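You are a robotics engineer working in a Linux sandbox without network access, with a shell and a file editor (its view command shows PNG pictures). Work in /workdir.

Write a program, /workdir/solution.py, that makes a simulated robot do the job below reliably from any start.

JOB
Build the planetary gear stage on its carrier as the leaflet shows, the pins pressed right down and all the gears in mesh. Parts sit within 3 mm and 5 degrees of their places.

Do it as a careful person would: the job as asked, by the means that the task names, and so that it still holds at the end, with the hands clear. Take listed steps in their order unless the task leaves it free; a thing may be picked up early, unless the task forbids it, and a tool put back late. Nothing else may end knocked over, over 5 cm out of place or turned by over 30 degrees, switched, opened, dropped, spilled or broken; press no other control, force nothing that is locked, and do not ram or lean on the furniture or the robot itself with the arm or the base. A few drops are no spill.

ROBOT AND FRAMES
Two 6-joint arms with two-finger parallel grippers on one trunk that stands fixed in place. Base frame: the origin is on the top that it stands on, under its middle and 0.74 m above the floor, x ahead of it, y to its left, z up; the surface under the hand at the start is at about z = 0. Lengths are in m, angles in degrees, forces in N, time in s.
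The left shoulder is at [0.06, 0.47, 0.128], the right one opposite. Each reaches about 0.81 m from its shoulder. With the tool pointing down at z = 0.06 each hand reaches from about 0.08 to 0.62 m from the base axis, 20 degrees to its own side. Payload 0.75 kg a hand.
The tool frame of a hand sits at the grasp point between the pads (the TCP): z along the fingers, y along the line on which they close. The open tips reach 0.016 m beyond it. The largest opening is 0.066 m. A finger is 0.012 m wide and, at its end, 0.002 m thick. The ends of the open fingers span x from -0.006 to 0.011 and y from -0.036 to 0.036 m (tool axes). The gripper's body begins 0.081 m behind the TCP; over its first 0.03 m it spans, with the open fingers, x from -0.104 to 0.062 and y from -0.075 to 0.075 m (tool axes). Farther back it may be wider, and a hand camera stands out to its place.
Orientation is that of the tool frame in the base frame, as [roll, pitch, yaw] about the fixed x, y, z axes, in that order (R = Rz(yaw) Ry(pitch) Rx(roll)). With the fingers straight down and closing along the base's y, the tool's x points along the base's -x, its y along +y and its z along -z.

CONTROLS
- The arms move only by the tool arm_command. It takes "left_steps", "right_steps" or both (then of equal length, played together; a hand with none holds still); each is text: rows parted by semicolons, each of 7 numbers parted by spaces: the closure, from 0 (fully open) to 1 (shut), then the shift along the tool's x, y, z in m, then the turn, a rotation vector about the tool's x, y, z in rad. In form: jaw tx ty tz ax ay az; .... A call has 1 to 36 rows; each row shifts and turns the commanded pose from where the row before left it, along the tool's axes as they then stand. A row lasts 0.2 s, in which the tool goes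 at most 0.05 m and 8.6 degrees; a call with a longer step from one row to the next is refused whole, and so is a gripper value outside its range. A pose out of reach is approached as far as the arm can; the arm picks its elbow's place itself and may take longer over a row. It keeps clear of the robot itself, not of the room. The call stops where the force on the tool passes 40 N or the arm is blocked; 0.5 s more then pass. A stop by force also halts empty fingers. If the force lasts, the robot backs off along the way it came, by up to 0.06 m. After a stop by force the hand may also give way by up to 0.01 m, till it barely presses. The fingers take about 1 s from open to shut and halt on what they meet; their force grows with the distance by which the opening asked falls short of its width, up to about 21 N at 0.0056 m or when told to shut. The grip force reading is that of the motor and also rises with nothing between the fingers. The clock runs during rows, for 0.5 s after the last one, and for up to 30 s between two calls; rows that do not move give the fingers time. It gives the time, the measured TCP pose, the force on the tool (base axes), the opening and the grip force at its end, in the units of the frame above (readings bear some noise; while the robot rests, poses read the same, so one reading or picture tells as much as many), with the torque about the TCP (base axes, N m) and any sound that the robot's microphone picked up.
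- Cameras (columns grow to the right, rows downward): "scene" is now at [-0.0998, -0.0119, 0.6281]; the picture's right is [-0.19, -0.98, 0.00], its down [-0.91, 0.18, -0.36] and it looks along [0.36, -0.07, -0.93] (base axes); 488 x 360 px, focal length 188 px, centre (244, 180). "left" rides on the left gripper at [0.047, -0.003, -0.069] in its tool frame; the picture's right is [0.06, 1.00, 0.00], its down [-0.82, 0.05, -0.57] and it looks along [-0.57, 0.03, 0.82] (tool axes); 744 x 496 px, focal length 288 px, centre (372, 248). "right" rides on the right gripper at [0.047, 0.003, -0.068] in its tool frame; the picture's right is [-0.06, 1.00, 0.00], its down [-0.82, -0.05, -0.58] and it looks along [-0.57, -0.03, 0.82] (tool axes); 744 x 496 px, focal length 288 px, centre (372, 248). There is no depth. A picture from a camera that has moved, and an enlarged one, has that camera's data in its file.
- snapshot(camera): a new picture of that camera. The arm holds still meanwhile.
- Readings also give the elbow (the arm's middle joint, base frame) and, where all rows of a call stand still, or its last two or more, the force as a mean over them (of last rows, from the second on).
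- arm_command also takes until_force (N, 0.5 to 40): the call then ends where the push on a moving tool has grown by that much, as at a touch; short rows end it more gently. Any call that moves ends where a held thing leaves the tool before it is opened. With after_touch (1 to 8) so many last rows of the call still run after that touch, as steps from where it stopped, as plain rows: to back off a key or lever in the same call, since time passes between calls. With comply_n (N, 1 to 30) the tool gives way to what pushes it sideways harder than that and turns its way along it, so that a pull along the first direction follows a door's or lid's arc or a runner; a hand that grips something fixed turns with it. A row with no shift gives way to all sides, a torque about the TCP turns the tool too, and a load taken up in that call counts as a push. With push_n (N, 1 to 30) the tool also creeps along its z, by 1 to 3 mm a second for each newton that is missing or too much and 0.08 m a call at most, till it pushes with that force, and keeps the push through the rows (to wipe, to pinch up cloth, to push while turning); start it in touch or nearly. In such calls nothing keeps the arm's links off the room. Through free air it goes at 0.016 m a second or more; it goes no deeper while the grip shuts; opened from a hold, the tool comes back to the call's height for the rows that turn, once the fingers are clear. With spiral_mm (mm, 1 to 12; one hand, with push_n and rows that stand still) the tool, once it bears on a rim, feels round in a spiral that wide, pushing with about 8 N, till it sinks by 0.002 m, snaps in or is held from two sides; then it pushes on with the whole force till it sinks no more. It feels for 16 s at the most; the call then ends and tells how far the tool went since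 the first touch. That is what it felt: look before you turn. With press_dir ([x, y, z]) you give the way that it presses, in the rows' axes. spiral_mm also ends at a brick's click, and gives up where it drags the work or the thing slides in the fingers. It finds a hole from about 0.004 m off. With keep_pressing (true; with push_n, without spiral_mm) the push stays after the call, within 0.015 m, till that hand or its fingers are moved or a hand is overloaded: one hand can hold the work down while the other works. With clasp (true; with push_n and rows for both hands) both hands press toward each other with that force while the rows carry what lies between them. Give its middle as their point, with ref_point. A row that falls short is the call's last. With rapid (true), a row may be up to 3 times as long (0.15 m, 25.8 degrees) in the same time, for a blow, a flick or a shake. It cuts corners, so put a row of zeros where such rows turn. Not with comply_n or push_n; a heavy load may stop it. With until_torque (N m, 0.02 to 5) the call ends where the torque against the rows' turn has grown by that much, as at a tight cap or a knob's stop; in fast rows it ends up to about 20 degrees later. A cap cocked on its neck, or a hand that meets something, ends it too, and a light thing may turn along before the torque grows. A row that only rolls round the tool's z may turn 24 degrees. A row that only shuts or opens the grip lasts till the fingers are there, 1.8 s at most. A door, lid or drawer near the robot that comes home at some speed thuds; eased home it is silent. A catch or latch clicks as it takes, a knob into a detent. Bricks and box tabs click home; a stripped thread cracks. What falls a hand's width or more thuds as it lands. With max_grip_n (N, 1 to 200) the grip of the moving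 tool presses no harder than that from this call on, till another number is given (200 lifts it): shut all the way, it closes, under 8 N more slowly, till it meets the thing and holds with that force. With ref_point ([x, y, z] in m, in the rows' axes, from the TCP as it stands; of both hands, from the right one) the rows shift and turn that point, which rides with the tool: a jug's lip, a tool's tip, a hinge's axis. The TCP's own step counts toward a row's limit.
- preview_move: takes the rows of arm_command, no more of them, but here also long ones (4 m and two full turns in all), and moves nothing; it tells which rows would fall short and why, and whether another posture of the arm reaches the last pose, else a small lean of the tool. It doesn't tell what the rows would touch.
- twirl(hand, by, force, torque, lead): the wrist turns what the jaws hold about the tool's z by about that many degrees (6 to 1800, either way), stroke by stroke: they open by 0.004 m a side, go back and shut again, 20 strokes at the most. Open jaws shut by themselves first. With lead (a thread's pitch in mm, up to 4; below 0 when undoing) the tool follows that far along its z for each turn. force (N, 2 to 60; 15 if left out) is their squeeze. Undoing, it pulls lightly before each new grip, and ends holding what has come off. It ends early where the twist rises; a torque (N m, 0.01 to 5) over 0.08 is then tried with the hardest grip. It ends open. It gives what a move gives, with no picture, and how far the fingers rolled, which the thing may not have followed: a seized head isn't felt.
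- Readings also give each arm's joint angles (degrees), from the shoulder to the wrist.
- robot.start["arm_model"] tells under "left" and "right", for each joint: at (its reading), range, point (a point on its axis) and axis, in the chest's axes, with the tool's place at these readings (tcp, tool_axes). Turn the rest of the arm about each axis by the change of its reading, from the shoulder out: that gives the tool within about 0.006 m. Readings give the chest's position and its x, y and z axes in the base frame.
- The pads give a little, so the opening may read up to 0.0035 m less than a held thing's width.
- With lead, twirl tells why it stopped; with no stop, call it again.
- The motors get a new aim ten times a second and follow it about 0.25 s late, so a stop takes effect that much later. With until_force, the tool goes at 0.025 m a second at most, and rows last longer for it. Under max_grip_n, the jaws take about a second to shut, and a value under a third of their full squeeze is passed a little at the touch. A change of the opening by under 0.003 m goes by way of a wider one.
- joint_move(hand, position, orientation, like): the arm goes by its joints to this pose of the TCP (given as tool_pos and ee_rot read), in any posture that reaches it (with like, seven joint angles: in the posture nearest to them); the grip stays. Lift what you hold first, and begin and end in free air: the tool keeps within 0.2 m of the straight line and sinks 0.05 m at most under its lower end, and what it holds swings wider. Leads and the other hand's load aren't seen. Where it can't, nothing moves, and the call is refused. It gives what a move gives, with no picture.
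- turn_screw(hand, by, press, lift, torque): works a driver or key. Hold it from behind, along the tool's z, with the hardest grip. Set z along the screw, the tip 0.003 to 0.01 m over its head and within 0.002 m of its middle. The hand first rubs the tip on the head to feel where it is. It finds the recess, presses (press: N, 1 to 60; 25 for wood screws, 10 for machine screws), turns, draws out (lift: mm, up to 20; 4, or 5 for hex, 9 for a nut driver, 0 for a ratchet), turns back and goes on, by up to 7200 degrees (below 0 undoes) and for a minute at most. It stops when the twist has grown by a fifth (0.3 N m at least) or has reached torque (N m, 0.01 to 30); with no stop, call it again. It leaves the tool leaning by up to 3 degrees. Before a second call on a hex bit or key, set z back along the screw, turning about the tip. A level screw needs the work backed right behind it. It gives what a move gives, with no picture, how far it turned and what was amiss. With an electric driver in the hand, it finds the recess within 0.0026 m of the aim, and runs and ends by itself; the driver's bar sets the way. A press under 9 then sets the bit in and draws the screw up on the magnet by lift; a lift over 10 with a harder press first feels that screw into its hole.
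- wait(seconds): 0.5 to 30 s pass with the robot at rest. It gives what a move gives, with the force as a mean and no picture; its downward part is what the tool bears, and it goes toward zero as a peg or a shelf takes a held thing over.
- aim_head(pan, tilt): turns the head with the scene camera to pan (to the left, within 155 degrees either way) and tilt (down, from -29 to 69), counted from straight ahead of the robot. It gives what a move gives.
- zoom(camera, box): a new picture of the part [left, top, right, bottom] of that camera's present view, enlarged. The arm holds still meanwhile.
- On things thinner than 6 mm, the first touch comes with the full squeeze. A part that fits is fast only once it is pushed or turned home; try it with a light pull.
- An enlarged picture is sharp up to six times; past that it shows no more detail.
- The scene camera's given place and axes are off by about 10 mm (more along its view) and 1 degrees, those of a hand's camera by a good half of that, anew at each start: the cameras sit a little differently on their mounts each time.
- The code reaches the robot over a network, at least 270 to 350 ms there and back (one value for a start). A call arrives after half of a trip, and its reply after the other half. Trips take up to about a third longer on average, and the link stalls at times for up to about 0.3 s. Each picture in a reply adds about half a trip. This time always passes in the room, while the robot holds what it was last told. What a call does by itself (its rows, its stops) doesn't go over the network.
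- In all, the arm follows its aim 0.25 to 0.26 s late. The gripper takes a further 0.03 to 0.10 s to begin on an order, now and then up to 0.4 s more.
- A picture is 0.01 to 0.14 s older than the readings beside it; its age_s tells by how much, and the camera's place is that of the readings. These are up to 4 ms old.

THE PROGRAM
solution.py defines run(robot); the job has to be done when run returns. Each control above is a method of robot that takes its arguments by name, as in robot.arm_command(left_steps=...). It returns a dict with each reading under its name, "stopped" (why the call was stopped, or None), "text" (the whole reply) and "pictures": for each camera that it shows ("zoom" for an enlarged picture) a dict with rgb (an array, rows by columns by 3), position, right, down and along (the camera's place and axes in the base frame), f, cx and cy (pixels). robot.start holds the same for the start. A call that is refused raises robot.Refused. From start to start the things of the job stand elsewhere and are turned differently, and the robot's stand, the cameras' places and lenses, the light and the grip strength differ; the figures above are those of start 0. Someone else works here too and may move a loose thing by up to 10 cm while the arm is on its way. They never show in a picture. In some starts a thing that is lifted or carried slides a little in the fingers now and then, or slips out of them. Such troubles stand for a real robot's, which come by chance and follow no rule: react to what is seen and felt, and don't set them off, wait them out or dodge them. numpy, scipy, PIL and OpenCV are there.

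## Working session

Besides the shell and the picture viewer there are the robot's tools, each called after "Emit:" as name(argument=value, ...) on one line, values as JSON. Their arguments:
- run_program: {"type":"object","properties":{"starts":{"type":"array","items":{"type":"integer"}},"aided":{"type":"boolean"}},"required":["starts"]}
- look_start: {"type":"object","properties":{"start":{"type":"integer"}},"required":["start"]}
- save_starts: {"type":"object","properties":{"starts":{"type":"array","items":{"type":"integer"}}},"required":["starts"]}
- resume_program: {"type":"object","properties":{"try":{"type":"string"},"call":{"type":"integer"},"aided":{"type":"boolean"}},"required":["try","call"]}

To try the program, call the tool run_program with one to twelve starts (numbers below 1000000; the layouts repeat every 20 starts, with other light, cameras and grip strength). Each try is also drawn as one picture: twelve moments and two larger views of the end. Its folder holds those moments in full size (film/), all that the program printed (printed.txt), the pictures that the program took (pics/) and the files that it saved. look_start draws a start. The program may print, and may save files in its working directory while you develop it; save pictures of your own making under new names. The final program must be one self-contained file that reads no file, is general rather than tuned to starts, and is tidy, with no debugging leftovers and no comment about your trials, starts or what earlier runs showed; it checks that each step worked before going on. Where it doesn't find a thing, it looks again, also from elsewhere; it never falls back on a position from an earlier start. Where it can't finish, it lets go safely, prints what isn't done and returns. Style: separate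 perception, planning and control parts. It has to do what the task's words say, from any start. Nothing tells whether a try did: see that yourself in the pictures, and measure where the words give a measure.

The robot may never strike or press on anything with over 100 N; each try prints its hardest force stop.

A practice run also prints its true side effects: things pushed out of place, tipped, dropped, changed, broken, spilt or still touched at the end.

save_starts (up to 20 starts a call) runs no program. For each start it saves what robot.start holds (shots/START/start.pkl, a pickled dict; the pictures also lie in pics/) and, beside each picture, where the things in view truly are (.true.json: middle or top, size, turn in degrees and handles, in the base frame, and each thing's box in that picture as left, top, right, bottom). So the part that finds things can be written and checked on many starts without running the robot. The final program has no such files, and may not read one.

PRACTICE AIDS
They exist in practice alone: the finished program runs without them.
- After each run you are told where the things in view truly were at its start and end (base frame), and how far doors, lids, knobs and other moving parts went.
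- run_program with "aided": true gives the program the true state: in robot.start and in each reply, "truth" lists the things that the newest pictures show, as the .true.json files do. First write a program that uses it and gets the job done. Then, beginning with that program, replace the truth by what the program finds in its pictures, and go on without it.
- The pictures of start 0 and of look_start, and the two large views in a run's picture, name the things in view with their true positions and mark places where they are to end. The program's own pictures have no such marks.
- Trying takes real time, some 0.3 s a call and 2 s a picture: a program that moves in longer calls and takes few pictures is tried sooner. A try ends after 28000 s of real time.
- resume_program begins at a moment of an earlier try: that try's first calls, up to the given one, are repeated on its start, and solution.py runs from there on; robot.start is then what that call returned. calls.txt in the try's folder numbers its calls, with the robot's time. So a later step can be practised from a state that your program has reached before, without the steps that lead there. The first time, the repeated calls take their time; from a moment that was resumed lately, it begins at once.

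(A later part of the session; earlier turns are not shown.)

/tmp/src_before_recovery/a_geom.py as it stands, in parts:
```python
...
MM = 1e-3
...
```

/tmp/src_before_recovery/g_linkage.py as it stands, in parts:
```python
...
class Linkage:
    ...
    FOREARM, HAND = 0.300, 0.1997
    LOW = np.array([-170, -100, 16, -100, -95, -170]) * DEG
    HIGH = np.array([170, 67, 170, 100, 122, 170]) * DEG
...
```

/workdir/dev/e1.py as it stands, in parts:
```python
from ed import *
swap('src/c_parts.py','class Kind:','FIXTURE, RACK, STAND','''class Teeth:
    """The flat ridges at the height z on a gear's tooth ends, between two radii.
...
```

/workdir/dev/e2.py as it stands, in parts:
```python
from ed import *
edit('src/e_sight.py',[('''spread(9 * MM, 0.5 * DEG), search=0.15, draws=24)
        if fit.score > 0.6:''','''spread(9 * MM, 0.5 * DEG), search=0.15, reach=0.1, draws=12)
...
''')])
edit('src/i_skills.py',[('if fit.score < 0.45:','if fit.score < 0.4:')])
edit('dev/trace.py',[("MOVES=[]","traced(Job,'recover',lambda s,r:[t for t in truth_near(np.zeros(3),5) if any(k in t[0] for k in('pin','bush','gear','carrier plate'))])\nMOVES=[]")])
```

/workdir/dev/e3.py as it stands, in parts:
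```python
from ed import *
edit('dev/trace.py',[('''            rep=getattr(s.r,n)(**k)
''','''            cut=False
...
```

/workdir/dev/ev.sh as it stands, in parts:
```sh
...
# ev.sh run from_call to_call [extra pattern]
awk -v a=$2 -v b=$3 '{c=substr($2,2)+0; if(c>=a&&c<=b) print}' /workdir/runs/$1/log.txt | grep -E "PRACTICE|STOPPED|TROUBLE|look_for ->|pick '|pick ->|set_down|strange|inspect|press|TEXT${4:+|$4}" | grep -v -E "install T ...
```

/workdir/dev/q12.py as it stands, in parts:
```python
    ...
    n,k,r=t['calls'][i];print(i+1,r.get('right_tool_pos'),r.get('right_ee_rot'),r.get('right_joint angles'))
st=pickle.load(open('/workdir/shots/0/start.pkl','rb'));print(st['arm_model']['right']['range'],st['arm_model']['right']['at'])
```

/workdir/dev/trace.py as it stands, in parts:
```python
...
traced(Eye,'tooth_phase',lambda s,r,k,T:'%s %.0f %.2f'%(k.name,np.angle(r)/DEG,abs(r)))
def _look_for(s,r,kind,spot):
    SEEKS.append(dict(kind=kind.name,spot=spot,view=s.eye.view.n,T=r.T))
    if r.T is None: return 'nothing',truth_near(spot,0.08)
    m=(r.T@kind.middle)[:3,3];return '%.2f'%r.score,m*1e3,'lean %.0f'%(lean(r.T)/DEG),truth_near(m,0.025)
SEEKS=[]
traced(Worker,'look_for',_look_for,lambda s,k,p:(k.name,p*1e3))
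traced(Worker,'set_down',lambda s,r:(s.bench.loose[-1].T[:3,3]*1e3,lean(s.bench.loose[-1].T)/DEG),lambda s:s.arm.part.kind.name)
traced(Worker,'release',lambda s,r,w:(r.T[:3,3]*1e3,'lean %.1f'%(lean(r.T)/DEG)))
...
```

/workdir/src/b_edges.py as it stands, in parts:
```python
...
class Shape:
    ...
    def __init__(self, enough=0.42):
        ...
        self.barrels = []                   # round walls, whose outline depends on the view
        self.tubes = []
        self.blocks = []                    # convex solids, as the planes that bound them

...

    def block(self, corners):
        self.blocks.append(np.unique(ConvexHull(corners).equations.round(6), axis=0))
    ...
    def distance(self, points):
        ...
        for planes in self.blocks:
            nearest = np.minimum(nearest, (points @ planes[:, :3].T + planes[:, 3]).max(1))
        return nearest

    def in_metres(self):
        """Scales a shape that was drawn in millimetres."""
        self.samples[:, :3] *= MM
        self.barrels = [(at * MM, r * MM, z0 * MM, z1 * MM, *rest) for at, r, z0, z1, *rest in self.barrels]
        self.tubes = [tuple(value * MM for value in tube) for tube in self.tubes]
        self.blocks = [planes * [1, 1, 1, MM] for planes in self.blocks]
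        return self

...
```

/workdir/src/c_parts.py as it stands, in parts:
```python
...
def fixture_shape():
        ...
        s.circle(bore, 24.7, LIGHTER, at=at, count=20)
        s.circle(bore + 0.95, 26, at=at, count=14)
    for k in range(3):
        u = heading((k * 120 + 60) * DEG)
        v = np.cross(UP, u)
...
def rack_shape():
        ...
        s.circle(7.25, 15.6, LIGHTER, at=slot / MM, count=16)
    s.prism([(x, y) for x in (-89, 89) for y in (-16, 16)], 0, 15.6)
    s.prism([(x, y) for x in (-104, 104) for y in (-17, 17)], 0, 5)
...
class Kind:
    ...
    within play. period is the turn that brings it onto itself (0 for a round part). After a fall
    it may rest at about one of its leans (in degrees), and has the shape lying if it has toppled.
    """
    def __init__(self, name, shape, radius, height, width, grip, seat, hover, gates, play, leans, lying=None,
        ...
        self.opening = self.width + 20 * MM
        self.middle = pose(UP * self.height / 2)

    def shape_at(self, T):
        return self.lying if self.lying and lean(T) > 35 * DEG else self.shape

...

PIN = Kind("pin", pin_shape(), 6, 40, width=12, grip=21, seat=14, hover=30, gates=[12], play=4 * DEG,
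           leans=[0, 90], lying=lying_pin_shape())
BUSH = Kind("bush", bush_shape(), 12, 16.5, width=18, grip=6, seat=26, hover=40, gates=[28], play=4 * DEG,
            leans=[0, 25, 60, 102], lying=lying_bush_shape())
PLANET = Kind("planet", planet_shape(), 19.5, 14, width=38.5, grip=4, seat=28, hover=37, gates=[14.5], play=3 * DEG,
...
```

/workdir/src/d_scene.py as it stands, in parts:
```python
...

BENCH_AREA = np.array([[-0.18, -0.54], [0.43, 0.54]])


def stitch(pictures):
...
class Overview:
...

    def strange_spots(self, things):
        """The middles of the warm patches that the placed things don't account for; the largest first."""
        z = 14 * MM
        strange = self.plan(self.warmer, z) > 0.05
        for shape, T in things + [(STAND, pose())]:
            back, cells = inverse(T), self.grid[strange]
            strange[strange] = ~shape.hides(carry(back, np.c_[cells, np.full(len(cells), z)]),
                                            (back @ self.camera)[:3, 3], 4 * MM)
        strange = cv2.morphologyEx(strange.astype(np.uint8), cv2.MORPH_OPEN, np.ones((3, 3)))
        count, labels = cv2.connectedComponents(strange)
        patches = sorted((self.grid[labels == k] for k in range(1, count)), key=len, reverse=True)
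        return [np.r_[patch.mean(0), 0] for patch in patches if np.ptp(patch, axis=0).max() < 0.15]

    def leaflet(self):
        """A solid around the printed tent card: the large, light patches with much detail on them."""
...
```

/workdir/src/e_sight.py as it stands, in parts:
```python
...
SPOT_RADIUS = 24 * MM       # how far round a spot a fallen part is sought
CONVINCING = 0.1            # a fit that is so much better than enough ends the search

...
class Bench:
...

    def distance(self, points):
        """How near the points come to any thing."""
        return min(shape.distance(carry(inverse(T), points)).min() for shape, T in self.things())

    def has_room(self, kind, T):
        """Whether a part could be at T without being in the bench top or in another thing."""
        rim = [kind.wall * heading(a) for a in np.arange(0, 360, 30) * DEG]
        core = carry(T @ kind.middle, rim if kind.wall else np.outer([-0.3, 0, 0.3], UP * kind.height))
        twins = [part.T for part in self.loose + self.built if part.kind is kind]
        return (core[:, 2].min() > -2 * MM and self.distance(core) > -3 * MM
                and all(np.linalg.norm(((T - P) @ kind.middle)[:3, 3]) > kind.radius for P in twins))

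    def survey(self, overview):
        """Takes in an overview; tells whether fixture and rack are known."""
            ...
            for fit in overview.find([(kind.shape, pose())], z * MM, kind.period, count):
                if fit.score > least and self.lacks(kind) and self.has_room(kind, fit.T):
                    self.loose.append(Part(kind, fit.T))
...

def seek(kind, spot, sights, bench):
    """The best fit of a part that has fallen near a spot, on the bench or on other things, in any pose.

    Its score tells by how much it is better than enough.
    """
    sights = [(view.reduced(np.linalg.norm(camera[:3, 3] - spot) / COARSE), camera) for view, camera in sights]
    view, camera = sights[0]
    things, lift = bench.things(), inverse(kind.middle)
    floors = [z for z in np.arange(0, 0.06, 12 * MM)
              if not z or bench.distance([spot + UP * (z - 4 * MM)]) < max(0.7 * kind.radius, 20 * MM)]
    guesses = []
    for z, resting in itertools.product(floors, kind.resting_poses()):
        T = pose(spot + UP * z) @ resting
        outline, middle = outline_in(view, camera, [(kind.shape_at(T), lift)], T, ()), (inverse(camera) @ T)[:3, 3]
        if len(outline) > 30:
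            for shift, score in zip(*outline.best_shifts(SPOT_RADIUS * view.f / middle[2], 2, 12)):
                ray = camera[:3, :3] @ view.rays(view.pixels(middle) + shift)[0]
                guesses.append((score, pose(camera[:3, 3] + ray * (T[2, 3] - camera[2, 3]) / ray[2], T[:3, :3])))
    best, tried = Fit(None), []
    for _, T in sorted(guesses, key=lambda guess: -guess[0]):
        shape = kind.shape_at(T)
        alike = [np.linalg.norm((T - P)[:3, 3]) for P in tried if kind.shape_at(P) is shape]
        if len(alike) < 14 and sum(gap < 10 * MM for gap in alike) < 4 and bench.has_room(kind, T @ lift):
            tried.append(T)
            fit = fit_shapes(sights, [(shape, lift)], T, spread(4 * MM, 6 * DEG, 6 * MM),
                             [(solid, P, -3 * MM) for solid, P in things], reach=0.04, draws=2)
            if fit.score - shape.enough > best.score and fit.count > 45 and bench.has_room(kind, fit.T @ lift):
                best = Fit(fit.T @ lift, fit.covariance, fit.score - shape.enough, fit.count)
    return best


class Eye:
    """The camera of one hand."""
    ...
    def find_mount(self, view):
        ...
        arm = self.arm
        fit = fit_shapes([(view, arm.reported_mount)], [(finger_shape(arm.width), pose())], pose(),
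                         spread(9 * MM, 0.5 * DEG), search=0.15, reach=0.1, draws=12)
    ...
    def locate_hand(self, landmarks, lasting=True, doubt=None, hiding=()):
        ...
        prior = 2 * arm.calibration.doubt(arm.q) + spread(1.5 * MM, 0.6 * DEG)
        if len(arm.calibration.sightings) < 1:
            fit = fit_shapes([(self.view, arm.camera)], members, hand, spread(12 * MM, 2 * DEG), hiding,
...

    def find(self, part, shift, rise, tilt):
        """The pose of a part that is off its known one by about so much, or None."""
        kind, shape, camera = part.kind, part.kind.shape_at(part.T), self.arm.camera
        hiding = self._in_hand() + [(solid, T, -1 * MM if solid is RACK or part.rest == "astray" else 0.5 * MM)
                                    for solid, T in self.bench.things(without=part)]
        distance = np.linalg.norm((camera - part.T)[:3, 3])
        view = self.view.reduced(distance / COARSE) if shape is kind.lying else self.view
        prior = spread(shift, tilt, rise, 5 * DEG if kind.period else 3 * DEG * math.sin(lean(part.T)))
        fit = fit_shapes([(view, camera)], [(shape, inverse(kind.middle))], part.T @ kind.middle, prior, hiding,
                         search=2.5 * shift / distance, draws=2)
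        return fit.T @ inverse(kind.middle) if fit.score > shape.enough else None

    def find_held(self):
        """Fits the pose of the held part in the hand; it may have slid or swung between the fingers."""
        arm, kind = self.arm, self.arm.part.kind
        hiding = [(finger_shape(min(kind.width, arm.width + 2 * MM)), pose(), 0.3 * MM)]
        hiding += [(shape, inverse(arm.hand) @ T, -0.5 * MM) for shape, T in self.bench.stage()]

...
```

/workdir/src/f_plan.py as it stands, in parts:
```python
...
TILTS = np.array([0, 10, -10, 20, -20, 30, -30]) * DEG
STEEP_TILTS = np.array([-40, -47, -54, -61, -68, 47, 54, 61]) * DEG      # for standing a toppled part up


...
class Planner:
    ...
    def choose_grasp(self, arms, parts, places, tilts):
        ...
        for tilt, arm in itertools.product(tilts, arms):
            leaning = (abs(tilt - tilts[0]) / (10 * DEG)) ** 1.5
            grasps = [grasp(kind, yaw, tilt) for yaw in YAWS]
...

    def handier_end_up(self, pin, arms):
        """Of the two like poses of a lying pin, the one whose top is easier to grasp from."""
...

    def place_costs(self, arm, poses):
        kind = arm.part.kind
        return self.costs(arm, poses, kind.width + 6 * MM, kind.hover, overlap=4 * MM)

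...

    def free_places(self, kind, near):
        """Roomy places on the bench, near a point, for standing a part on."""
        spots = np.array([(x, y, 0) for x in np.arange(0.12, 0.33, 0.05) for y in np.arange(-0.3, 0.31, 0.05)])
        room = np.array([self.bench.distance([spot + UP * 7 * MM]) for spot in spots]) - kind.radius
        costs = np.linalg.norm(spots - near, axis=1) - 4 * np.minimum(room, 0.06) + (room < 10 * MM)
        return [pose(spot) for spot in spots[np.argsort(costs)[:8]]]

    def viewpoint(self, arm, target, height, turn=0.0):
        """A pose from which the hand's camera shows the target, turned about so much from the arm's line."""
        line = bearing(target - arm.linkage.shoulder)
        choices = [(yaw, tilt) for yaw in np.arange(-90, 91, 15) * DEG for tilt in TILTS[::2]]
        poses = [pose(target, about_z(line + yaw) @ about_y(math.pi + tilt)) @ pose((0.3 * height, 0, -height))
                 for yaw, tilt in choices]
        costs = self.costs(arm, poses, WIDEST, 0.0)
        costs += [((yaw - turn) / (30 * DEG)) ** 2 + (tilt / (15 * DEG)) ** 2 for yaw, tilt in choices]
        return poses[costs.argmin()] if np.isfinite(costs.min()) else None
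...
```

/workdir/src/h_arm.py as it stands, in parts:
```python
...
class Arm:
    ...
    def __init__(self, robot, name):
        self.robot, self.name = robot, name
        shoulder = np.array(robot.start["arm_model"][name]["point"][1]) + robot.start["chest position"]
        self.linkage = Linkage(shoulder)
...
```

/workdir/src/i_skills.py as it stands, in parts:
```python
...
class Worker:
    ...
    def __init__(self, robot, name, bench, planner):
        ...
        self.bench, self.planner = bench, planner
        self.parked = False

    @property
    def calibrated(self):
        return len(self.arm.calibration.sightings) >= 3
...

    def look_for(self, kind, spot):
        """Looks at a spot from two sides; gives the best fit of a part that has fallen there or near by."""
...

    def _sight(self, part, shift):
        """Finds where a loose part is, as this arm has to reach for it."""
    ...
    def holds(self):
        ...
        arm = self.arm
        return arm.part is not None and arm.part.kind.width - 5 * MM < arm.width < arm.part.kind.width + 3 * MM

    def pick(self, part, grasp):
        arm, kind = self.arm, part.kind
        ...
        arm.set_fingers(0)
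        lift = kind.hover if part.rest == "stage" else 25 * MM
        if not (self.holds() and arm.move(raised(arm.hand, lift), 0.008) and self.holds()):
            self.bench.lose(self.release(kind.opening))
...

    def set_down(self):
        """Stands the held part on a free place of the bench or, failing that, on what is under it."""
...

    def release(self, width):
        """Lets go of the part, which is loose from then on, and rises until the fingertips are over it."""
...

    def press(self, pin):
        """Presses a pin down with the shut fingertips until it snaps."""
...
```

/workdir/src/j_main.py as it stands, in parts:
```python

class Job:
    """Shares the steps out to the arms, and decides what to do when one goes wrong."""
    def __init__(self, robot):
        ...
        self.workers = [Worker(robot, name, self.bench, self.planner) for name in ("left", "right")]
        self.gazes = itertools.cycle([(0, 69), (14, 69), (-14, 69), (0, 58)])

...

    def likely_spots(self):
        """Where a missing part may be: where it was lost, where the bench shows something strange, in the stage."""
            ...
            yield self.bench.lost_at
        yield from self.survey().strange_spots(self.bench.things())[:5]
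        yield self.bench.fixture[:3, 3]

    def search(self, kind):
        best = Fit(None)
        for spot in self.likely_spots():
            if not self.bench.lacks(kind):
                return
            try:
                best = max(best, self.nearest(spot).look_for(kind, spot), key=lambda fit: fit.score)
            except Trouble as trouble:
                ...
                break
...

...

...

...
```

```bash
cd /workdir/dev; cat > /tmp/e.py <<'EOF'
from ed import *
edit('src/g_linkage.py',[('LOW = np.array([-170, -100, 16, -100, -95, -170]) * DEG','LOW = np.array([-170, -100, 16, -100, 10, -170]) * DEG')])
edit('src/b_edges.py',[
('''        self.tubes = []
''','''        self.tubes, self.holes = [], []
'''),
('''    def block(self, corners):''','''    def hole(self, radius, at=(0, 0)):
        self.holes.append((np.array(at[:2], float), radius))

    def block(self, corners):'''),
('''.max(1))
        return nearest
''','''.max(1))
        for at, radius in self.holes:
            nearest = np.maximum(nearest, radius - np.linalg.norm(points[:, :2] - at, axis=1))
        return nearest
'''),
('''        self.tubes = [tuple(value * MM for value in tube) for tube in self.tubes]
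''','''        self.tubes = [tuple(value * MM for value in tube) for tube in self.tubes]
        self.holes = [(at * MM, radius * MM) for at, radius in self.holes]
'''),
])
edit('src/c_parts.py',[
('''        s.circle(bore + 0.95, 26, at=at, count=14)
''','''        s.circle(bore + 0.95, 26, at=at, count=14)
        s.hole(bore, at)
'''),
('''    s.prism([(x, y) for x in (-89, 89)''','''    for slot in RACK_SLOTS:
        s.hole(6.2, slot / MM)
    s.prism([(x, y) for x in (-89, 89)'''),
('it may rest at about one of its leans (in degrees), and has the shape lying if it has toppled.','it may rest at about one of its leans (in degrees), and may look like lying if it has toppled.'),
('leans=[0, 25, 60, 102]','leans=[0, 25, 60, 180, 102]'),
])
swap('src/c_parts.py','    def shape_at(self, T):','PIN = Kind(','''    def shapes_at(self, T):
        return [self.shape] + [self.lying] * (self.lying is not None and lean(T) > 35 * DEG)

    def surface(self):
        """Points on its round walls."""
        return np.array([outer * heading(a) + UP * z for _, _, outer, *ends in self.shape.tubes
                         for a in np.arange(0, 360, 30) * DEG for z in np.linspace(*ends, 4)])

    def resting(self, angle, way, spin=0.0):
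        """The pose of its middle when it rests over the origin, leaning by an angle toward way."""
        R = about_z(way) @ about_y(angle) @ about_z(spin - way)
        return pose(-UP * ((self.surface() - self.middle[:3, 3]) @ R[2]).min(), R)

    def resting_poses(self):
        spins = np.arange(0, self.period, 12 * DEG) if self.period else [0]
        return [self.resting(angle, way, spin) for angle in self.leans for spin in spins
                for way in np.linspace(0, 2 * math.pi, max(round(32 * math.sin(angle)), 1), endpoint=False)]


''')
EOF
PYTHONPATH=. python3 /tmp/e.py
cat > q15.py <<'EOF'
from dry import *
rng=np.random.default_rng(0);job=world(0,rng);b=job.bench;b.loose=[];arm=job.workers[0].arm;arm.calibration.values[:6]=0
for kind in (PIN,BUSH,SUN):
  for d in (0.22,0.28,0.34,0.4,0.46):
    p=arm.linkage.shoulder*[1,1,0]+d*heading(-55*DEG);row=[]
    for h in range(0,360,30):
        part=Part(kind,pose(p)@kind.resting(kind.leans[-1],(125+h)*DEG)@inverse(kind.middle),'astray')
        c=min(job.planner.pick_costs(arm,part,[grasp(kind,y,t) for y in YAWS]).min()+(abs(t-STEEP_TILTS[0])/(10*DEG))**1.5*(t<0)+30*(t>0) for t in STEEP_TILTS)
        row.append('%3.0f'%c)
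    puts=['%3.0f'%job.planner.costs(arm,[pose(p)@grasp(kind,y,t*DEG) for y in YAWS],kind.width+0.006,kind.hover).min() for t in(-40,-54,-61,-68,47,61)]
    print(kind.name,d,' '.join(row),'| put',' '.join(puts))
EOF
python3 q15.py
```

```text
pin 0.22  39   9   4   3   3   2   2   2   3   3   4   8 | put   2   3   4   5   0 inf
pin 0.28  11   7   5   3   3   3   2   5   3   3   4   7 | put   2   2   3   3   0 inf
pin 0.34  12   8   5   4   4   3   3  18  22   4   5   7 | put   2   2   2   2   0 inf
pin 0.4  12   8   5   4   4   4   6  38 inf  13   7   7 | put   2   2   2   3   0 inf
pin 0.46  11   7   5   5   4   7  21 inf inf inf  23   8 | put   2   2   2   3   1 inf
bush 0.22  59  10   4   3   3   3   3   3   3   3   4  10 | put   2   4   7 inf   0 inf
bush 0.28  13   8   5   4   3   3   3   6   3   4   5   7 | put   2   2   5 inf   0 inf
bush 0.34  14   8   5   4   5   3   4  34  13   4   5   8 | put   2   2   4 inf   0 inf
bush 0.4  14   8   5   4   4   5   7 inf inf  11   8   8 | put   2   2   4 inf   0 inf
bush 0.46  13   8   6   6   5   8 inf inf inf inf  28  11 | put   2   2   5 inf   1 inf
sun 0.22  68  11   5   4   4   3   3   4   4   4   5  11 | put   2   2   3   4   0   0
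sun 0.28  19   9   6   5   4   4   4  24   4   5   6   8 | put   2   2   2   3   0   0
sun 0.34  22   9   6   5   6   4   5  45  17   6   6   8 | put   2   2   2   2   0   1
sun 0.4  20   9   7   6   5   6  11 inf inf  31   9   9 | put   2   2   2   3   1   2
sun 0.46  15   9   7   8   6  13 inf inf inf inf inf  11 | put   2   2   2   3   1   2
```

```bash
cd /workdir/dev; cat > /tmp/e.py <<'EOF'
from ed import *
swap('src/f_plan.py','    def handier_end_up','    def place_costs','''    def steep_cost(self, arms, part, flip=np.eye(4)):
        """How ill a lying part suits for the grasp that stands it up."""
        grasps = [flip @ grasp(part.kind, yaw, STEEP_TILTS[1]) for yaw in YAWS]
        return min(self.pick_costs(arm, part, grasps).min() for arm in arms)

    def handier_end_up(self, arms, pin):
        """Of the two like poses of a lying pin, the one whose top is easier to grasp from."""
        flips = [PIN.middle @ pose(rotation=about_y(turn)) @ inverse(PIN.middle) for turn in (0, math.pi)]
        return pin.T @ min(flips, key=lambda flip: self.steep_cost(arms, pin, flip))

''')
swap('src/f_plan.py','    def free_places','    def viewpoint','''    def free_places(self, kind, near):
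        """Roomy places on the bench, near a point, for standing a part on."""
        spots = np.array([(x, side * y, 0) for x in np.arange(0.07, 0.33, 0.05)
                          for y in np.arange(0.12, 0.28, 0.05) for side in (-1, 1)])
        room = np.array([self.bench.distance([spot + UP * 7 * MM]) for spot in spots]) - kind.radius
        costs = np.linalg.norm(spots - near, axis=1) - 4 * np.minimum(room, 0.06) + (room < 10 * MM)
        return [pose(spot) for spot in spots[np.argsort(costs)[:8]]]

    def lying_places(self, arms, kind, near):
        """The ways for a part to lie on free places from which it is stood up most easily."""
        poses = [T @ kind.resting(kind.leans[-1], way) @ inverse(kind.middle)
                 for T in self.free_places(kind, near)[:5] for way in YAWS[::6]]
        return sorted(poses, key=lambda T: self.steep_cost(arms, Part(kind, T, "astray")))[:12]

''')
edit('src/f_plan.py',[
('''      # for standing a toppled part up
''','''     # for standing a lying part up
SIDE_TILTS = np.array([-90, 90, -70, -110, 110, -130, 130, -145, 145]) * DEG     # for laying a part down
'''),
('STEEP_TILTS = np.array([-40, -47, -54, -61, -68, 47, 54, 61]) * DEG ','STEEP_TILTS = np.array([-40, -47, -54, -61, -68, 47, 54, 61]) * DEG          '),
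('leaning = (abs(tilt - tilts[0]) / (10 * DEG)) ** 1.5','leaning = (abs(abs(tilt) - abs(tilts[0])) / (10 * DEG)) ** 1.5'),
('''        return self.costs(arm, poses, kind.width + 6 * MM, kind.hover, overlap=4 * MM)''','''        return self.costs(arm, poses, kind.width + 6 * MM, kind.hover, overlap=4 * MM)'''),
])
swap('src/e_sight.py','    def has_room','    def survey','''    def has_room(self, kind, T, overlap):
        """Whether a part could be at T without reaching farther than this into the bench top or another thing."""
        points = carry(T, kind.surface())
        twins = [part.T for part in self.loose + self.built if part.kind is kind]
        return (min(points[:, 2].min(), self.distance(points)) > -overlap
                and all(np.linalg.norm(((T - P) @ kind.middle)[:3, 3]) > kind.radius for P in twins))

''')
swap('src/e_sight.py','def seek(','class Eye','''def seek(kind, spot, sights, bench):
    """The best fit of a part that has fallen near a spot, on the bench or on other things, in any pose.

    Its score tells by how much it is better than enough.
    """
    sights = [(view.reduced(np.linalg.norm(camera[:3, 3] - spot) / COARSE), camera) for view, camera in sights]
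    view, camera = sights[0]
    hiding, lift = [(solid, T, -3 * MM) for solid, T in bench.things()], inverse(kind.middle)
    floors = [z for z in np.arange(0, 0.06, 12 * MM)
              if not z or bench.distance([spot + UP * (z - 4 * MM)]) < max(0.7 * kind.radius, 20 * MM)]
    guesses = []
    for T in (pose(spot + UP * z) @ resting for resting in kind.resting_poses() for z in floors):
        middle = (inverse(camera) @ T)[:3, 3]
        for shape in kind.shapes_at(T):
            outline = outline_in(view, camera, [(shape, lift)], T, ())
            if len(outline) > 30:
                for shift, score in zip(*outline.best_shifts(SPOT_RADIUS * view.f / middle[2], 2, 12)):
                    ray = camera[:3, :3] @ view.rays(view.pixels(middle) + shift)[0]
                    place = camera[:3, 3] + ray * (T[2, 3] - camera[2, 3]) / ray[2]
                    guesses.append((score, (shape, lean(T) > 35 * DEG), pose(place, T[:3, :3])))
    best, tried = Fit(None, score=-1), []
    for _, look, T in sorted(guesses, key=lambda guess: -guess[0]):
        alike = [np.linalg.norm((T - P)[:3, 3]) for other, P in tried if other == look]
        if len(alike) < 14 and sum(gap < 10 * MM for gap in alike) < 4 and bench.has_room(kind, T @ lift, 8 * MM):
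            tried.append((look, T))
            fit = fit_shapes(sights, [(look[0], lift)], T, spread(4 * MM, 6 * DEG, 6 * MM), hiding, reach=0.04, draws=2)
            if fit.score - look[0].enough > best.score and fit.count > 45 and bench.has_room(kind, fit.T @ lift, 4 * MM):
                best = Fit(fit.T @ lift, fit.covariance, fit.score - look[0].enough, fit.count)
    return best


''')
swap('src/e_sight.py','    def find(self, part','    def find_held','''    def find(self, part, shift, rise, tilt):
        """The pose of a part that is off its known one by about so much, or None."""
        kind, camera, astray = part.kind, self.arm.camera, part.rest == "astray"
        hiding = self._in_hand() + [(solid, T, -1 * MM if solid is RACK or astray else 0.5 * MM)
                                    for solid, T in self.bench.things(without=part)]
        distance = np.linalg.norm((camera - part.T)[:3, 3])
        prior = spread(shift, tilt, rise, 5 * DEG if kind.period else 3 * DEG * math.sin(lean(part.T)))
        best, found = -CONVINCING if astray else 0, None
        for shape in kind.shapes_at(part.T):
            view = self.view.reduced(distance / COARSE) if shape is kind.lying else self.view
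            fit = fit_shapes([(view, camera)], [(shape, inverse(kind.middle))], part.T @ kind.middle, prior, hiding,
                             search=2.5 * shift / distance, draws=2)
            if fit.score - shape.enough > best:
                best, found = fit.score - shape.enough, fit.T @ inverse(kind.middle)
        return found

''')
edit('src/e_sight.py',[('self.has_room(kind, fit.T):','self.has_room(kind, fit.T, 8 * MM):')])
swap('src/d_scene.py','    def strange_spots','    def leaflet','''    def strange_spots(self, things):
        """The middles of the warm patches that the placed things don't account for; the largest first."""
        z, eye = 14 * MM, self.camera[:3, 3]
        strange = self.plan(self.warmer, z) > 0.05
        for shape, T in things + [(STAND, pose())]:
            back, cells = inverse(T), np.c_[self.grid[strange], np.full(strange.sum(), z)]
            ends = cells if shape is FIXTURE else eye + (cells - eye) * eye[2] / (eye[2] - z)
            strange[strange] = ~shape.hides(carry(back, ends), carry(back, eye), 4 * MM)
        strange = cv2.morphologyEx(strange.astype(np.uint8), cv2.MORPH_OPEN, np.ones((3, 3)))
        count, labels = cv2.connectedComponents(strange)
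        patches = sorted((self.grid[labels == k] for k in range(1, count)), key=len, reverse=True)
        return [np.r_[patch.mean(0), 0] for patch in patches if np.ptp(patch, axis=0).max() < 0.15]

''')
EOF
PYTHONPATH=. python3 /tmp/e.py
cat > q16.py <<'EOF'
# strange spots on the recorded overviews
from ba2 import *
K={k.name:k for k in(PIN,BUSH,PLANET,RING,SUN,PLATE)}
for r in sys.argv[1:]:
    t=tr(r);log=open(f'/workdir/runs/{r}/log.txt').read().split('\n')
    ck={};
    for l in log:
        if 'CKPT' in l: ck[int(l.split()[-1])]=int(l.split()[4])
    n=0
    for l in log:
        if ' stand ' in l and 'fit#' in l:
            c=int(l.split()[1][1:]);v=int(l.split()[4][1:]);k=max([x for c0,x in ck.items() if c0<=c] or [0])
            st=pickle.load(open(f'/workdir/runs/{r}/ckpt{k}.pkl','rb'));b=Bench();b.fixture,b.rack=st['fixture'],st['rack']
            b.loose=[Part(K[p[0]],p[1],p[2]) for p in st['loose']];b.built=[Part(K[p[0]],p[1],p[2]) for p in st['built']]
            if n and k<3: b.loose.remove(min([p for p in b.loose if p.kind is PIN],key=lambda p:abs(p.T[1,3]-b.fixture[1,3])))
            o=Overview(view(t,v));b.survey(o)
            print(r[4:],c,k,'%.2f'%o.score,len(b.loose)+len(b.built),(np.array(o.strange_spots(b.things())).reshape(-1,3)[:,:2]*1e3).round().astype(int).tolist(),flush=True);n+=1
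            if n>4: break
EOF
(python3 q16.py 018_start100 018_start101 018_start102 > /tmp/a.txt 2>&1 & python3 q16.py 018_start104 018_start105 018_start107 > /tmp/b.txt 2>&1; wait); cat /tmp/a.txt /tmp/b.txt | cut -c1-200
```

```text
start100 10 0 0.89 12 [[-112, -398]]
start100 68 1 0.89 11 [[-152, -468]]
start100 249 7 0.89 12 [[-77, -34]]
start100 324 9 0.89 12 [[-114, -399]]
start100 347 9 0.89 12 []
start101 10 0 0.88 12 [[-99, -394], [-90, -331]]
start101 65 1 0.89 11 [[-132, -290], [-100, -389], [187, -180]]
start101 81 1 0.89 11 [[187, -179], [-100, -398]]
start101 192 3 0.88 11 [[-92, -397], [342, 61]]
start101 208 3 0.88 11 [[-129, -227], [-99, -394], [342, 63]]
start102 10 0 0.89 12 [[-142, -129], [-104, -381], [-90, -309]]
start102 88 2 0.89 11 [[-144, -140], [-105, -378], [-93, -218]]
start102 109 2 0.89 11 [[-106, -383]]
start102 163 2 0.89 11 [[-137, -149], [-100, -380], [-90, -315], [-90, -220]]
start102 261 2 0.89 11 [[-141, -130], [-105, -380], [-90, -311]]
start104 10 0 0.89 12 [[-108, -397], [-97, -329], [-95, -287]]
start104 65 1 0.89 11 [[270, -238], [-109, -394]]
start104 248 6 0.89 12 [[-96, -353]]
start104 353 9 0.88 12 [[-100, -400], [49, -50], [-93, -349], [60, -60], [60, -31]]
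start104 425 11 0.88 12 [[-108, -397], [-98, -320], [-94, -303], [-101, -336]]
start105 10 0 0.89 12 [[-104, -382], [-93, -317]]
start105 91 2 0.89 11 [[-104, -378], [205, -81]]
start105 149 2 0.89 11 [[-106, -384], [351, 1]]
start105 203 2 0.89 11 [[-99, -382], [350, 0], [-90, -309]]
start105 271 2 0.89 11 [[-104, -382], [-92, -318], [351, -1]]
start107 11 0 0.89 12 [[-154, -117], [-106, -397]]
start107 90 2 0.90 11 [[-107, -392], [214, -181], [-174, -115]]
start107 216 5 0.90 11 [[-107, -400], [-101, -226]]
start107 231 5 0.89 11 [[-97, -399]]
start107 301 5 0.89 11 [[-151, -121], [-106, -397], [-102, -190]]
```

```bash
cd /workdir/dev; cat > /tmp/e.py <<'EOF'
from ed import *
edit('src/d_scene.py',[
('''        strange = self.plan(self.warmer, z) > 0.05
''','''        strange = (self.plan(self.warmer, z) > 0.05) & (self.grid[..., 0] > ARMS_BACK)
'''),
('''BENCH_AREA = np.array([[-0.18, -0.54], [0.43, 0.54]])
''','''BENCH_AREA = np.array([[-0.18, -0.54], [0.43, 0.54]])
ARMS_BACK = -0.07           # behind this x lie the arms' clamps and leads
'''),
])
edit('src/e_sight.py',[
('''CONVINCING = 0.1            # a fit that is so much better than enough ends the search''',
 '''CONVINCING = 0.1            # how much better than enough a fit is when it leaves no doubt'''),
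])
swap('src/i_skills.py','    def look_for','    def _sight(self','''    def look_for(self, kind, spot, wide):
        """Looks at a spot from two sides; gives the best fit of a part that has fallen there or, if wide, near by."""
        sights, best = [], Fit(None, score=-1)
        self.arm.set_fingers(WIDEST)
        for turn in next(self.sides):
            self.travel(self.planner.viewpoint(self.arm, spot, 0.13, turn * DEG), 40 * MM)
            self.eye.look(spot, 1.5)
            sights.append((self.eye.view, self.arm.camera))
        for step in sorted(itertools.product((-1, 0, 1), (-1, 0, 1), [0]), key=np.linalg.norm)[:9 if wide else 1]:
            if best.score < CONVINCING:
                fit = seek(kind, spot + 1.8 * SPOT_RADIUS * np.array(step), sights, self.bench)
                best = fit if fit.score > best.score else best
        return best

''')
edit('src/i_skills.py',[
('''        self.parked = False

    @property''','''        self.parked = False
        self.sides = itertools.cycle([(55, -55), (-25, 80), (25, -80)])

    @property'''),
('arm.part.kind.width + 3 * MM','arm.part.kind.width + 6 * MM'),
('''        lift = kind.hover if part.rest == "stage" else 25 * MM
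        if not (self.holds() and arm.move(raised(arm.hand, lift), 0.008)''','''        if not (self.holds() and arm.move(raised(arm.hand, kind.hover), 0.008)'''),
])
swap('src/i_skills.py','    def set_down','    def release','''    def set_down(self, places=None):
        """Puts the held part on one of the places (by default upright on a free one) or, failing that, on what is under it."""
        arm, kind = self.arm, self.arm.part.kind
        goal = self.planner.choose_place(arm, places or self.planner.free_places(kind, arm.hand[:3, 3]))
        try:
            self.travel(None if goal is None else raised(goal, 25 * MM), 10 * MM)
            place = goal @ arm.grip
            self._sight_grip()
            arm.move(raised(place, 12 * MM) @ inverse(arm.grip), 0.008)
        except Trouble as trouble:
            print(f"Setting the {kind.name} down on the spot: {trouble}.")
        goal = arm.hand
        while self.holds() and self._short_of(goal) < 2 * MM and carry(goal @ arm.grip, kind.surface())[:, 2].min() > -12 * MM:
            goal = raised(goal, -3 * MM)
            arm.lower(goal, 1.0)
        self.release(kind.opening).rest = "astray"

''')
swap('src/i_skills.py','    def press(self','class Job' if 0 else None,'''    def press(self, part):
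        """Presses with the shut fingertips on a pin until it snaps, or on the high side of a ring."""
        arm, kind = self.arm, part.kind
        spot = carry(part.T, kind.wall * heading(bearing(part.T[2, :2])) + UP * kind.height)
        touches = [pose(spot, about_z(yaw) @ about_y(math.pi)) @ pose(-FINGERTIP) for yaw in YAWS]
        costs = self.planner.costs(arm, [raised(T, 10 * MM) for T in touches], 0, 10 * MM)
        touch = touches[np.argmin(costs + [np.linalg.norm(rotvec(T @ inverse(arm.hand))) for T in touches])]
        self.travel(raised(touch, 10 * MM), 6 * MM)
        arm.set_fingers(0)
        self.eye.look()
        self.eye.locate_hand(self.bench.stage(), lasting=False)
        arm.poise(touch, FINGERTIP, 3 * MM, 1.0 * MM, 5 * DEG, tries=4)
        arm.dip(raised(touch, -2 * MM), FINGERTIP)
        for force in (6.0, 10.0, 15.0) if kind is PIN else (3.0, 4.0, 5.0):
            if "snap" not in arm.heard:
                touch = raised(touch, carry(arm.hand, FINGERTIP)[2] - carry(touch, FINGERTIP)[2])
                arm.follow([arm.calibration.joints(touch)] * 6, force * np.array([0.5, 0.7, 0.9, 1, 1, 1]))
        arm.follow([arm.q])
        arm.move(raised(arm.hand, 20 * MM), 0.008)

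    def finish(self, part, home):
        """Checks that a part sits at home, pressing a pin or ring that doesn't quite; tells whether it is built in."""
        seated = self.inspect(part, home)
        if {PIN: not (seated and "snap" in self.arm.heard), RING: not seated or lean(part.T) > 2 * DEG}.get(part.kind):
            self.press(part)
            seated = self.inspect(part, home)
        if seated:
            part.T, part.rest = home, "stage"
            self.bench.loose.remove(part)
            self.bench.built.append(part)
        return seated
''')
swap('src/j_main.py','    def likely_spots','    def pick(','''    def search(self, kind):
        """Looks for a missing part: where the bench shows something strange, where it was lost, and in the stage."""
        bench, best = self.bench, Fit(None)
        spots = [(spot, False) for spot in self.survey().strange_spots(bench.things())[:4]]
        for spot, wide in spots + [(bench.lost_at, True), (bench.fixture[:3, 3], True)]:
            if spot is not None and bench.lacks(kind) and best.score < CONVINCING:
                try:
                    fit = self.nearest(spot).look_for(kind, spot, wide)
                    fit.score += 0 if wide else CONVINCING
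                    best = fit if fit.score > best.score else best
                except Trouble as trouble:
                    print(f"Looking elsewhere: {trouble}.")
        if best.T is not None:
            bench.loose.append(Part(kind, best.T, "astray"))

''')
swap('src/j_main.py','    def stand_up','    def is_home','''    def rearrange(self, part):
        """Moves a part that can't be taken straight to the stage onto a free place: upright, or else lying handily."""
        kind, near, toppled = part.kind, part.T[:3, 3], lean(part.T) > 50 * DEG
        if kind is PIN and toppled:
            part.T = self.planner.handier_end_up(self.arms, part)
        places = self.planner.free_places(kind, near)
        worker = self.pick([part], places, STEEP_TILTS if toppled else TILTS)
        if worker is None and kind.lying:
            places = self.planner.lying_places(self.arms, kind, near)
            worker = self.pick([part], places, SIDE_TILTS)
        if worker is None:
            self.bench.lose(part)
            raise Trouble(f"neither arm can take hold of the {kind.name}")
        worker.set_down(places)

    def fetch(self, kind, home):
        """Has a part of this kind picked up, a stray one first; gives the worker that holds it."""
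        for _ in range(3):
            parts = [part for part in self.bench.loose if part.kind is kind]
            parts = [part for part in parts if part.rest in ("stage", "astray")] or parts
            if not parts:
                raise Trouble(f"no loose {kind.name} is found")
            worker = self.pick(parts, [home], TILTS) if lean(parts[0].T) < 50 * DEG else None
            if worker is not None:
                return worker
            self.rearrange(parts[0])
        raise Trouble(f"neither arm can take the {kind.name} to its place")

''')
edit('src/j_main.py',[
('''        self.gazes =''','''        self.arms = [worker.arm for worker in self.workers]
        self.gazes ='''),
('self.planner.choose_grasp([worker.arm for worker in self.workers], parts, places, tilts)','self.planner.choose_grasp(self.arms, parts, places, tilts)'),
('worker = next(worker for worker in self.workers if worker.arm is arm)','worker = self.workers[self.arms.index(arm)]'),
('''                    self.survey()
                elif put_down''','''                elif put_down'''),
('''        for attempt in range(8):''','''        for attempt in range(10):'''),
('attempt in (2, 4, 6)','attempt % 3 == 2'),
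])
edit('dev/trace.py',[('def _look_for(s,r,kind,spot):','def _look_for(s,r,kind,spot,wide):'),
("SEEKS.append(dict(kind=kind.name,spot=spot,view=s.eye.view.n,T=r.T))","SEEKS.append(dict(kind=kind.name,spot=spot,wide=wide,view=s.eye.view.n,T=r.T,score=r.score,truth=STATE['truth'],cams=LOOKS[-2:],bench=(s.bench.fixture,s.bench.rack,s.bench.card.__dict__,[(p.kind.name,p.T,p.rest) for p in s.bench.loose],[(p.kind.name,p.T,p.rest) for p in s.bench.built])))"),
("SEEKS=[]","""SEEKS=[];LOOKS=[]
_look=Eye.look
def _lk(s,*a,**k): _look(s,*a,**k);LOOKS.append((s.view.n,s.arm.camera))
Eye.look=_lk"""),
("lambda s,k,p:(k.name,p*1e3))","lambda s,k,p,w:(k.name,p*1e3,w))"),
("traced(Worker,'set_down',lambda s,r:","traced(Worker,'set_down',lambda s,r,*a:"),("lambda s:s.arm.part.kind.name)","lambda s,*a:s.arm.part.kind.name)"),
])
EOF
PYTHONPATH=. python3 /tmp/e.py; tail -5 ../src/i_skills.py; head -8 ../src/j_main.py; grep -n "class Job" ../src/*
```

```text
        if seated:
            part.T, part.rest = home, "stage"
            self.bench.loose.remove(part)
            self.bench.built.append(part)
        return seated


class Job:
    """Shares the steps out to the arms, and decides what to do when one goes wrong."""

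    def __init__(self, robot):
        self.robot, self.bench = robot, Bench()
        self.planner = Planner(self.bench)
../src/j_main.py:3:class Job:
```

```bash
cd /workdir/dev; cat > q17.py <<'EOF'
# re-runs the recorded looks of run 018 with the present seek
from lib import *
import numpy as np,cv2,re
g=load('a_','b_','c_','d_','e_','f_','g_','h_','i_','j_');globals().update(g)
np.set_printoptions(precision=2,suppress=True,linewidth=220)
K={k.name:k for k in(PIN,BUSH,PLANET,RING,SUN,PLATE)}
def view(t,n):
    p=dict(t['views'][n]);p['rgb']=cv2.imdecode(p['rgb'],1);return View(p)
for item in sys.argv[1:]:
    r,ks=item.split(':');r='018_start'+r;t=pickle.load(open(f'/workdir/runs/{r}/trace.pkl','rb'));log=open(f'/workdir/runs/{r}/log.txt').read().split('\n')
    ck={int(l.split()[-1]):int(l.split()[4]) for l in log if 'CKPT' in l}
    L=[l for l in log if 'look_for ->' in l]
    for k in map(int,ks.split(',')):
        s=t['seeks'][k];c=int(L[k].split()[1][1:]);n=max(x for c0,x in ck.items() if c0<=c)
        st=pickle.load(open(f'/workdir/runs/{r}/ckpt{n}.pkl','rb'));b=Bench();b.fixture,b.rack=st['fixture'],st['rack'];kind=K[s['kind']]
        b.loose=[Part(K[p[0]],p[1],p[2]) for p in st['loose'] if p[0]!=s['kind']];b.built=[Part(K[p[0]],p[1],p[2]) for p in st['built']]
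        h=t['calls'][c-1][1]['camera'];w=st['workers'][h=='right']
        if len(w['cal']['sightings'])<3: print(r,k,'uncal');continue
        Lk=Linkage(np.array(st['start']['arm_model'][h]['point'][1])+st['start']['chest position']);cal=Calibration(Lk);cal.__dict__.update(w['cal'])
        S=[]
        for v in(s['view']-1,s['view']):
            V=view(t,v);S.append((V,cal.hand(Lk.joints(V.reported@inverse(w['arm']['reported_mount'])))@w['arm']['mount']))
        t0=time.time();out=[]
        for step in sorted(itertools.product((-1,0,1),(-1,0,1),[0]),key=np.linalg.norm):
            f=seek(kind,s['spot']+1.8*SPOT_RADIUS*np.array(step),S,b)
            if f.T is not None: out.append((round(f.score,2),((f.T@kind.middle)[:3,3]*1e3).round().astype(int).tolist(),round(lean(f.T)/DEG)))
        T=[(np.array(x['centre'])*1e3).round().astype(int).tolist()+[x.get('tilt')] for x in t['calls'][c-1][2].get('truth',[]) if s['kind'] in x['name'].replace('planet pin','pin') and np.linalg.norm(np.array(x['centre'][:2])-s['spot'][:2])<0.08]
        print(r[4:],k,s['kind'],sorted(out,reverse=True)[:3],'TRUE',T,'%.0fs'%(time.time()-t0),flush=True)
EOF
(timeout 560 python3 q17.py 102:0,4,5,10 105:1,2,6 > /tmp/a.txt 2>&1 & timeout 560 python3 q17.py 107:1,5,6 100:2,4,7 > /tmp/b.txt 2>&1; wait); cat /tmp/a.txt /tmp/b.txt | cut -c1-220
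```

```text
018_start102 0 uncal
018_start102 4 uncal
018_start102 5 uncal
018_start102 10 uncal
018_start105 1 uncal
018_start105 2 uncal
018_start105 6 uncal
start107 1 bush [(np.float64(0.04), [183, -105, 16], 168), (np.float64(-0.02), [114, -67, 44], 28), (np.float64(-0.03), [112, -67, 44], 25)] TRUE [[133, -21, 34, 0], [114, -65, 34, 180], [183, -49, 34, 0]] 99s
start107 5 bush [(np.float64(0.37), [133, -20, 19], 178), (np.float64(0.14), [112, -64, 33], 177), (np.float64(0.12), [133, -20, 19], 179)] TRUE [[133, -21, 34, 0], [114, -65, 34, 180], [183, -49, 34, 0]] 95s
start107 6 bush [(np.float64(0.25), [133, -21, 19], 179), (np.float64(0.06), [84, -49, 20], 107), (np.float64(0.04), [85, -49, 21], 35)] TRUE [[133, -21, 34, 0], [114, -66, 34, 180]] 76s
start100 2 sun [(np.float64(-0.1), [204, -55, 30], 81), (np.float64(-0.1), [148, -90, 71], 43), (np.float64(-0.11), [145, -93, 69], 46)] TRUE [] 96s
start100 4 sun [(np.float64(0.02), [214, -156, 25], 42), (np.float64(-0.09), [197, -161, 17], 100), (np.float64(-0.15), [193, -98, 26], 87)] TRUE [[215, -156, 24, 45]] 56s
start100 7 sun [(np.float64(0.03), [214, -156, 23], 44), (np.float64(-0.09), [198, -164, 16], 102), (np.float64(-0.13), [157, -113, 79], 49)] TRUE [[215, -156, 24, 45]] 62s
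```

```bash
cd /workdir/dev; cat > /tmp/e.py <<'EOF'
from ed import *
edit('src/c_parts.py',[
('''        return np.array([outer * heading(a) + UP * z for _, _, outer, *ends in self.shape.tubes
                         for a in np.arange(0, 360, 30) * DEG for z in np.linspace(*ends, 4)])
''','''        return np.array([r * heading(a) + UP * z for _, inner, outer, *ends in self.shape.tubes for r in (inner, outer)
                         for a in np.arange(0, 360, 30) * DEG for z in np.linspace(*ends, 4)])
'''),
('''        self.middle = pose(UP * self.height / 2)
''','''        self.middle = pose(UP * self.height / 2)
        self.surface = np.array([r * heading(a) + UP * z for _, inner, outer, *ends in shape.tubes for r in (inner, outer)
                                 for a in np.arange(0, 360, 30) * DEG for z in np.linspace(*ends, 4)])
'''),
('self.surface()','self.surface'),
])
swap('src/c_parts.py','    def surface(self)','    def resting(self','')
edit('src/i_skills.py',[('kind.surface()','kind.surface')])
swap('src/e_sight.py','    def distance(self, points)','    def survey','''    def distance(self, points):
        """How far each point is from the nearest thing."""
        return np.min([shape.distance(carry(inverse(T), points)) for shape, T in self.things()], 0)

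    def has_room(self, kind, T, overlap):
        """Whether a part could be at T, reaching into the bench top or other things only here and there and by so much."""
        points = carry(T, kind.surface)
        depths = np.maximum(-np.minimum(points[:, 2], self.distance(points)), 0)
        twins = [part.T for part in self.loose + self.built if part.kind is kind]
        return (depths.max() < overlap and depths.mean() < overlap / 6
                and all(np.linalg.norm(((T - P) @ kind.middle)[:3, 3]) > kind.radius for P in twins))

''')
edit('src/e_sight.py',[
('''    floors = [z for z in np.arange(0, 0.06, 12 * MM)
              if not z or bench.distance([spot + UP * (z - 4 * MM)]) < max(0.7 * kind.radius, 20 * MM)]
''','''    floors = np.arange(0, 0.06, 12 * MM)
    floors = floors[bench.distance(spot + np.outer(floors - 4 * MM, UP)) * (floors > 0) < max(0.7 * kind.radius, 20 * MM)]
'''),
('guesses.append((score, (shape, lean(T) > 35 * DEG), pose(place, T[:3, :3])))','guesses.append((score, shape, pose(place, T[:3, :3])))'),
])
swap('src/e_sight.py','    for _, look, T in sorted','    return best','''    for _, shape, T in sorted(guesses, key=lambda guess: -guess[0]):
        others = [P for other, P in tried if other is shape]
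        alike = [P for P in others if np.linalg.norm((T - P)[:3, 3]) < 10 * MM and T[:3, 2] @ P[:3, 2] > 0.8]
        if len(others) < 20 and len(alike) < 2 and bench.has_room(kind, T @ lift, 9 * MM):
            tried.append((shape, T))
            fit = fit_shapes(sights, [(shape, lift)], T, spread(4 * MM, 6 * DEG, 6 * MM), hiding, reach=0.04, draws=2)
            if fit.score - shape.enough > best.score and fit.count > 45 and bench.has_room(kind, fit.T @ lift, 4 * MM):
                best = Fit(fit.T @ lift, fit.covariance, fit.score - shape.enough, fit.count)
''')
edit('src/f_plan.py',[('room = np.array([self.bench.distance([spot + UP * 7 * MM]) for spot in spots]) - kind.radius','room = self.bench.distance(spots + UP * 7 * MM) - kind.radius')])
edit('dev/q17.py',[
("""        if len(w['cal']['sightings'])<3: print(r,k,'uncal');continue
""",""),
("""        S=[]
""","""        S=[]
        if len(w['cal']['sightings'])<3:
            x=[l for l in log if 'calibrate ->' in l][-1].split('->')[1].replace('array','');x=eval(x);cal.values=np.r_[np.array(x[0])*DEG,np.array(x[1])*MM,np.array(x[2])*DEG]
            f=[f for f in t['fits'] if not isinstance(f['members'][0][0],str) and f['camera'][2,3]<0 and f['score']>0.75][-1];w['arm']['mount']=inverse(f['T'])@f['camera']
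"""),
("out.append((round(f.score,2),","out.append((round(float(f.score),2),")])
EOF
PYTHONPATH=. python3 /tmp/e.py
(timeout 570 python3 q17.py 102:0,4,5,10 105:1,2 > /tmp/a.txt 2>&1 & timeout 570 python3 q17.py 107:1,5,6 100:4 105:6 > /tmp/b.txt 2>&1; wait); cat /tmp/a.txt /tmp/b.txt | cut -c1-220
```

```text
start102 0 pin [(0.1, [133, 18, 30], 91), (-0.03, [92, 58, 50], 91), (-0.07, [143, 75, 31], 94)] TRUE [[132, 18, 32, 90], [133, 78, 34, 1], [183, 49, 35, 3]] 55s
start102 4 pin [(0.15, [132, 18, 30], 90), (0.15, [132, 18, 30], 90), (-0.05, [90, 45, 42], 99)] TRUE [[132, 18, 32, 90], [133, 78, 34, 1], [183, 49, 35, 3]] 52s
start102 5 pin [(0.04, [132, 18, 33], 92), (-0.03, [133, 17, 29], 91), (-0.07, [83, 64, 48], 96)] TRUE [[132, 18, 32, 90], [133, 78, 34, 1]] 47s
start102 10 pin [(0.14, [132, 18, 30], 90), (0.12, [132, 18, 30], 90), (-0.04, [90, 45, 42], 99)] TRUE [[132, 18, 32, 90], [133, 78, 34, 1], [183, 49, 35, 3]] 48s
start105 1 pin [(0.09, [333, 0, 20], 0), (-0.07, [370, -54, 6], 90), (-0.07, [367, -63, 23], 10)] TRUE [[334, 0, 20, 180]] 34s
start105 2 pin [(-0.02, [176, 408, 5], 88), (-0.09, [114, 407, 7], 88), (-0.1, [192, 376, 19], 94)] TRUE [] 51s
start107 1 bush [(-0.03, [114, -67, 44], 28), (-0.04, [114, -67, 44], 29), (-0.05, [89, -53, 34], 112)] TRUE [[133, -21, 34, 0], [114, -65, 34, 180], [183, -49, 34, 0]] 79s
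start107 5 bush [(0.13, [113, -64, 34], 179), (-0.06, [114, -67, 43], 28), (-0.14, [183, -56, 46], 55)] TRUE [[133, -21, 34, 0], [114, -65, 34, 180], [183, -49, 34, 0]] 73s
start107 6 bush [(0.2, [114, -66, 34], 179), (0.02, [88, -54, 34], 108), (-0.05, [92, -60, 37], 106)] TRUE [[133, -21, 34, 0], [114, -66, 34, 180]] 58s
start100 4 sun [(0.02, [214, -156, 25], 42), (-0.11, [198, -164, 17], 102), (-0.15, [193, -98, 26], 87)] TRUE [[215, -156, 24, 45]] 52s
start105 6 pin [(-0.01, [90, 45, 42], 80), (-0.05, [173, 16, 54], 82), (-0.05, [173, -14, 30], 95)] TRUE [[133, 79, 34, 0], [183, 50, 35, 1]] 53s
```

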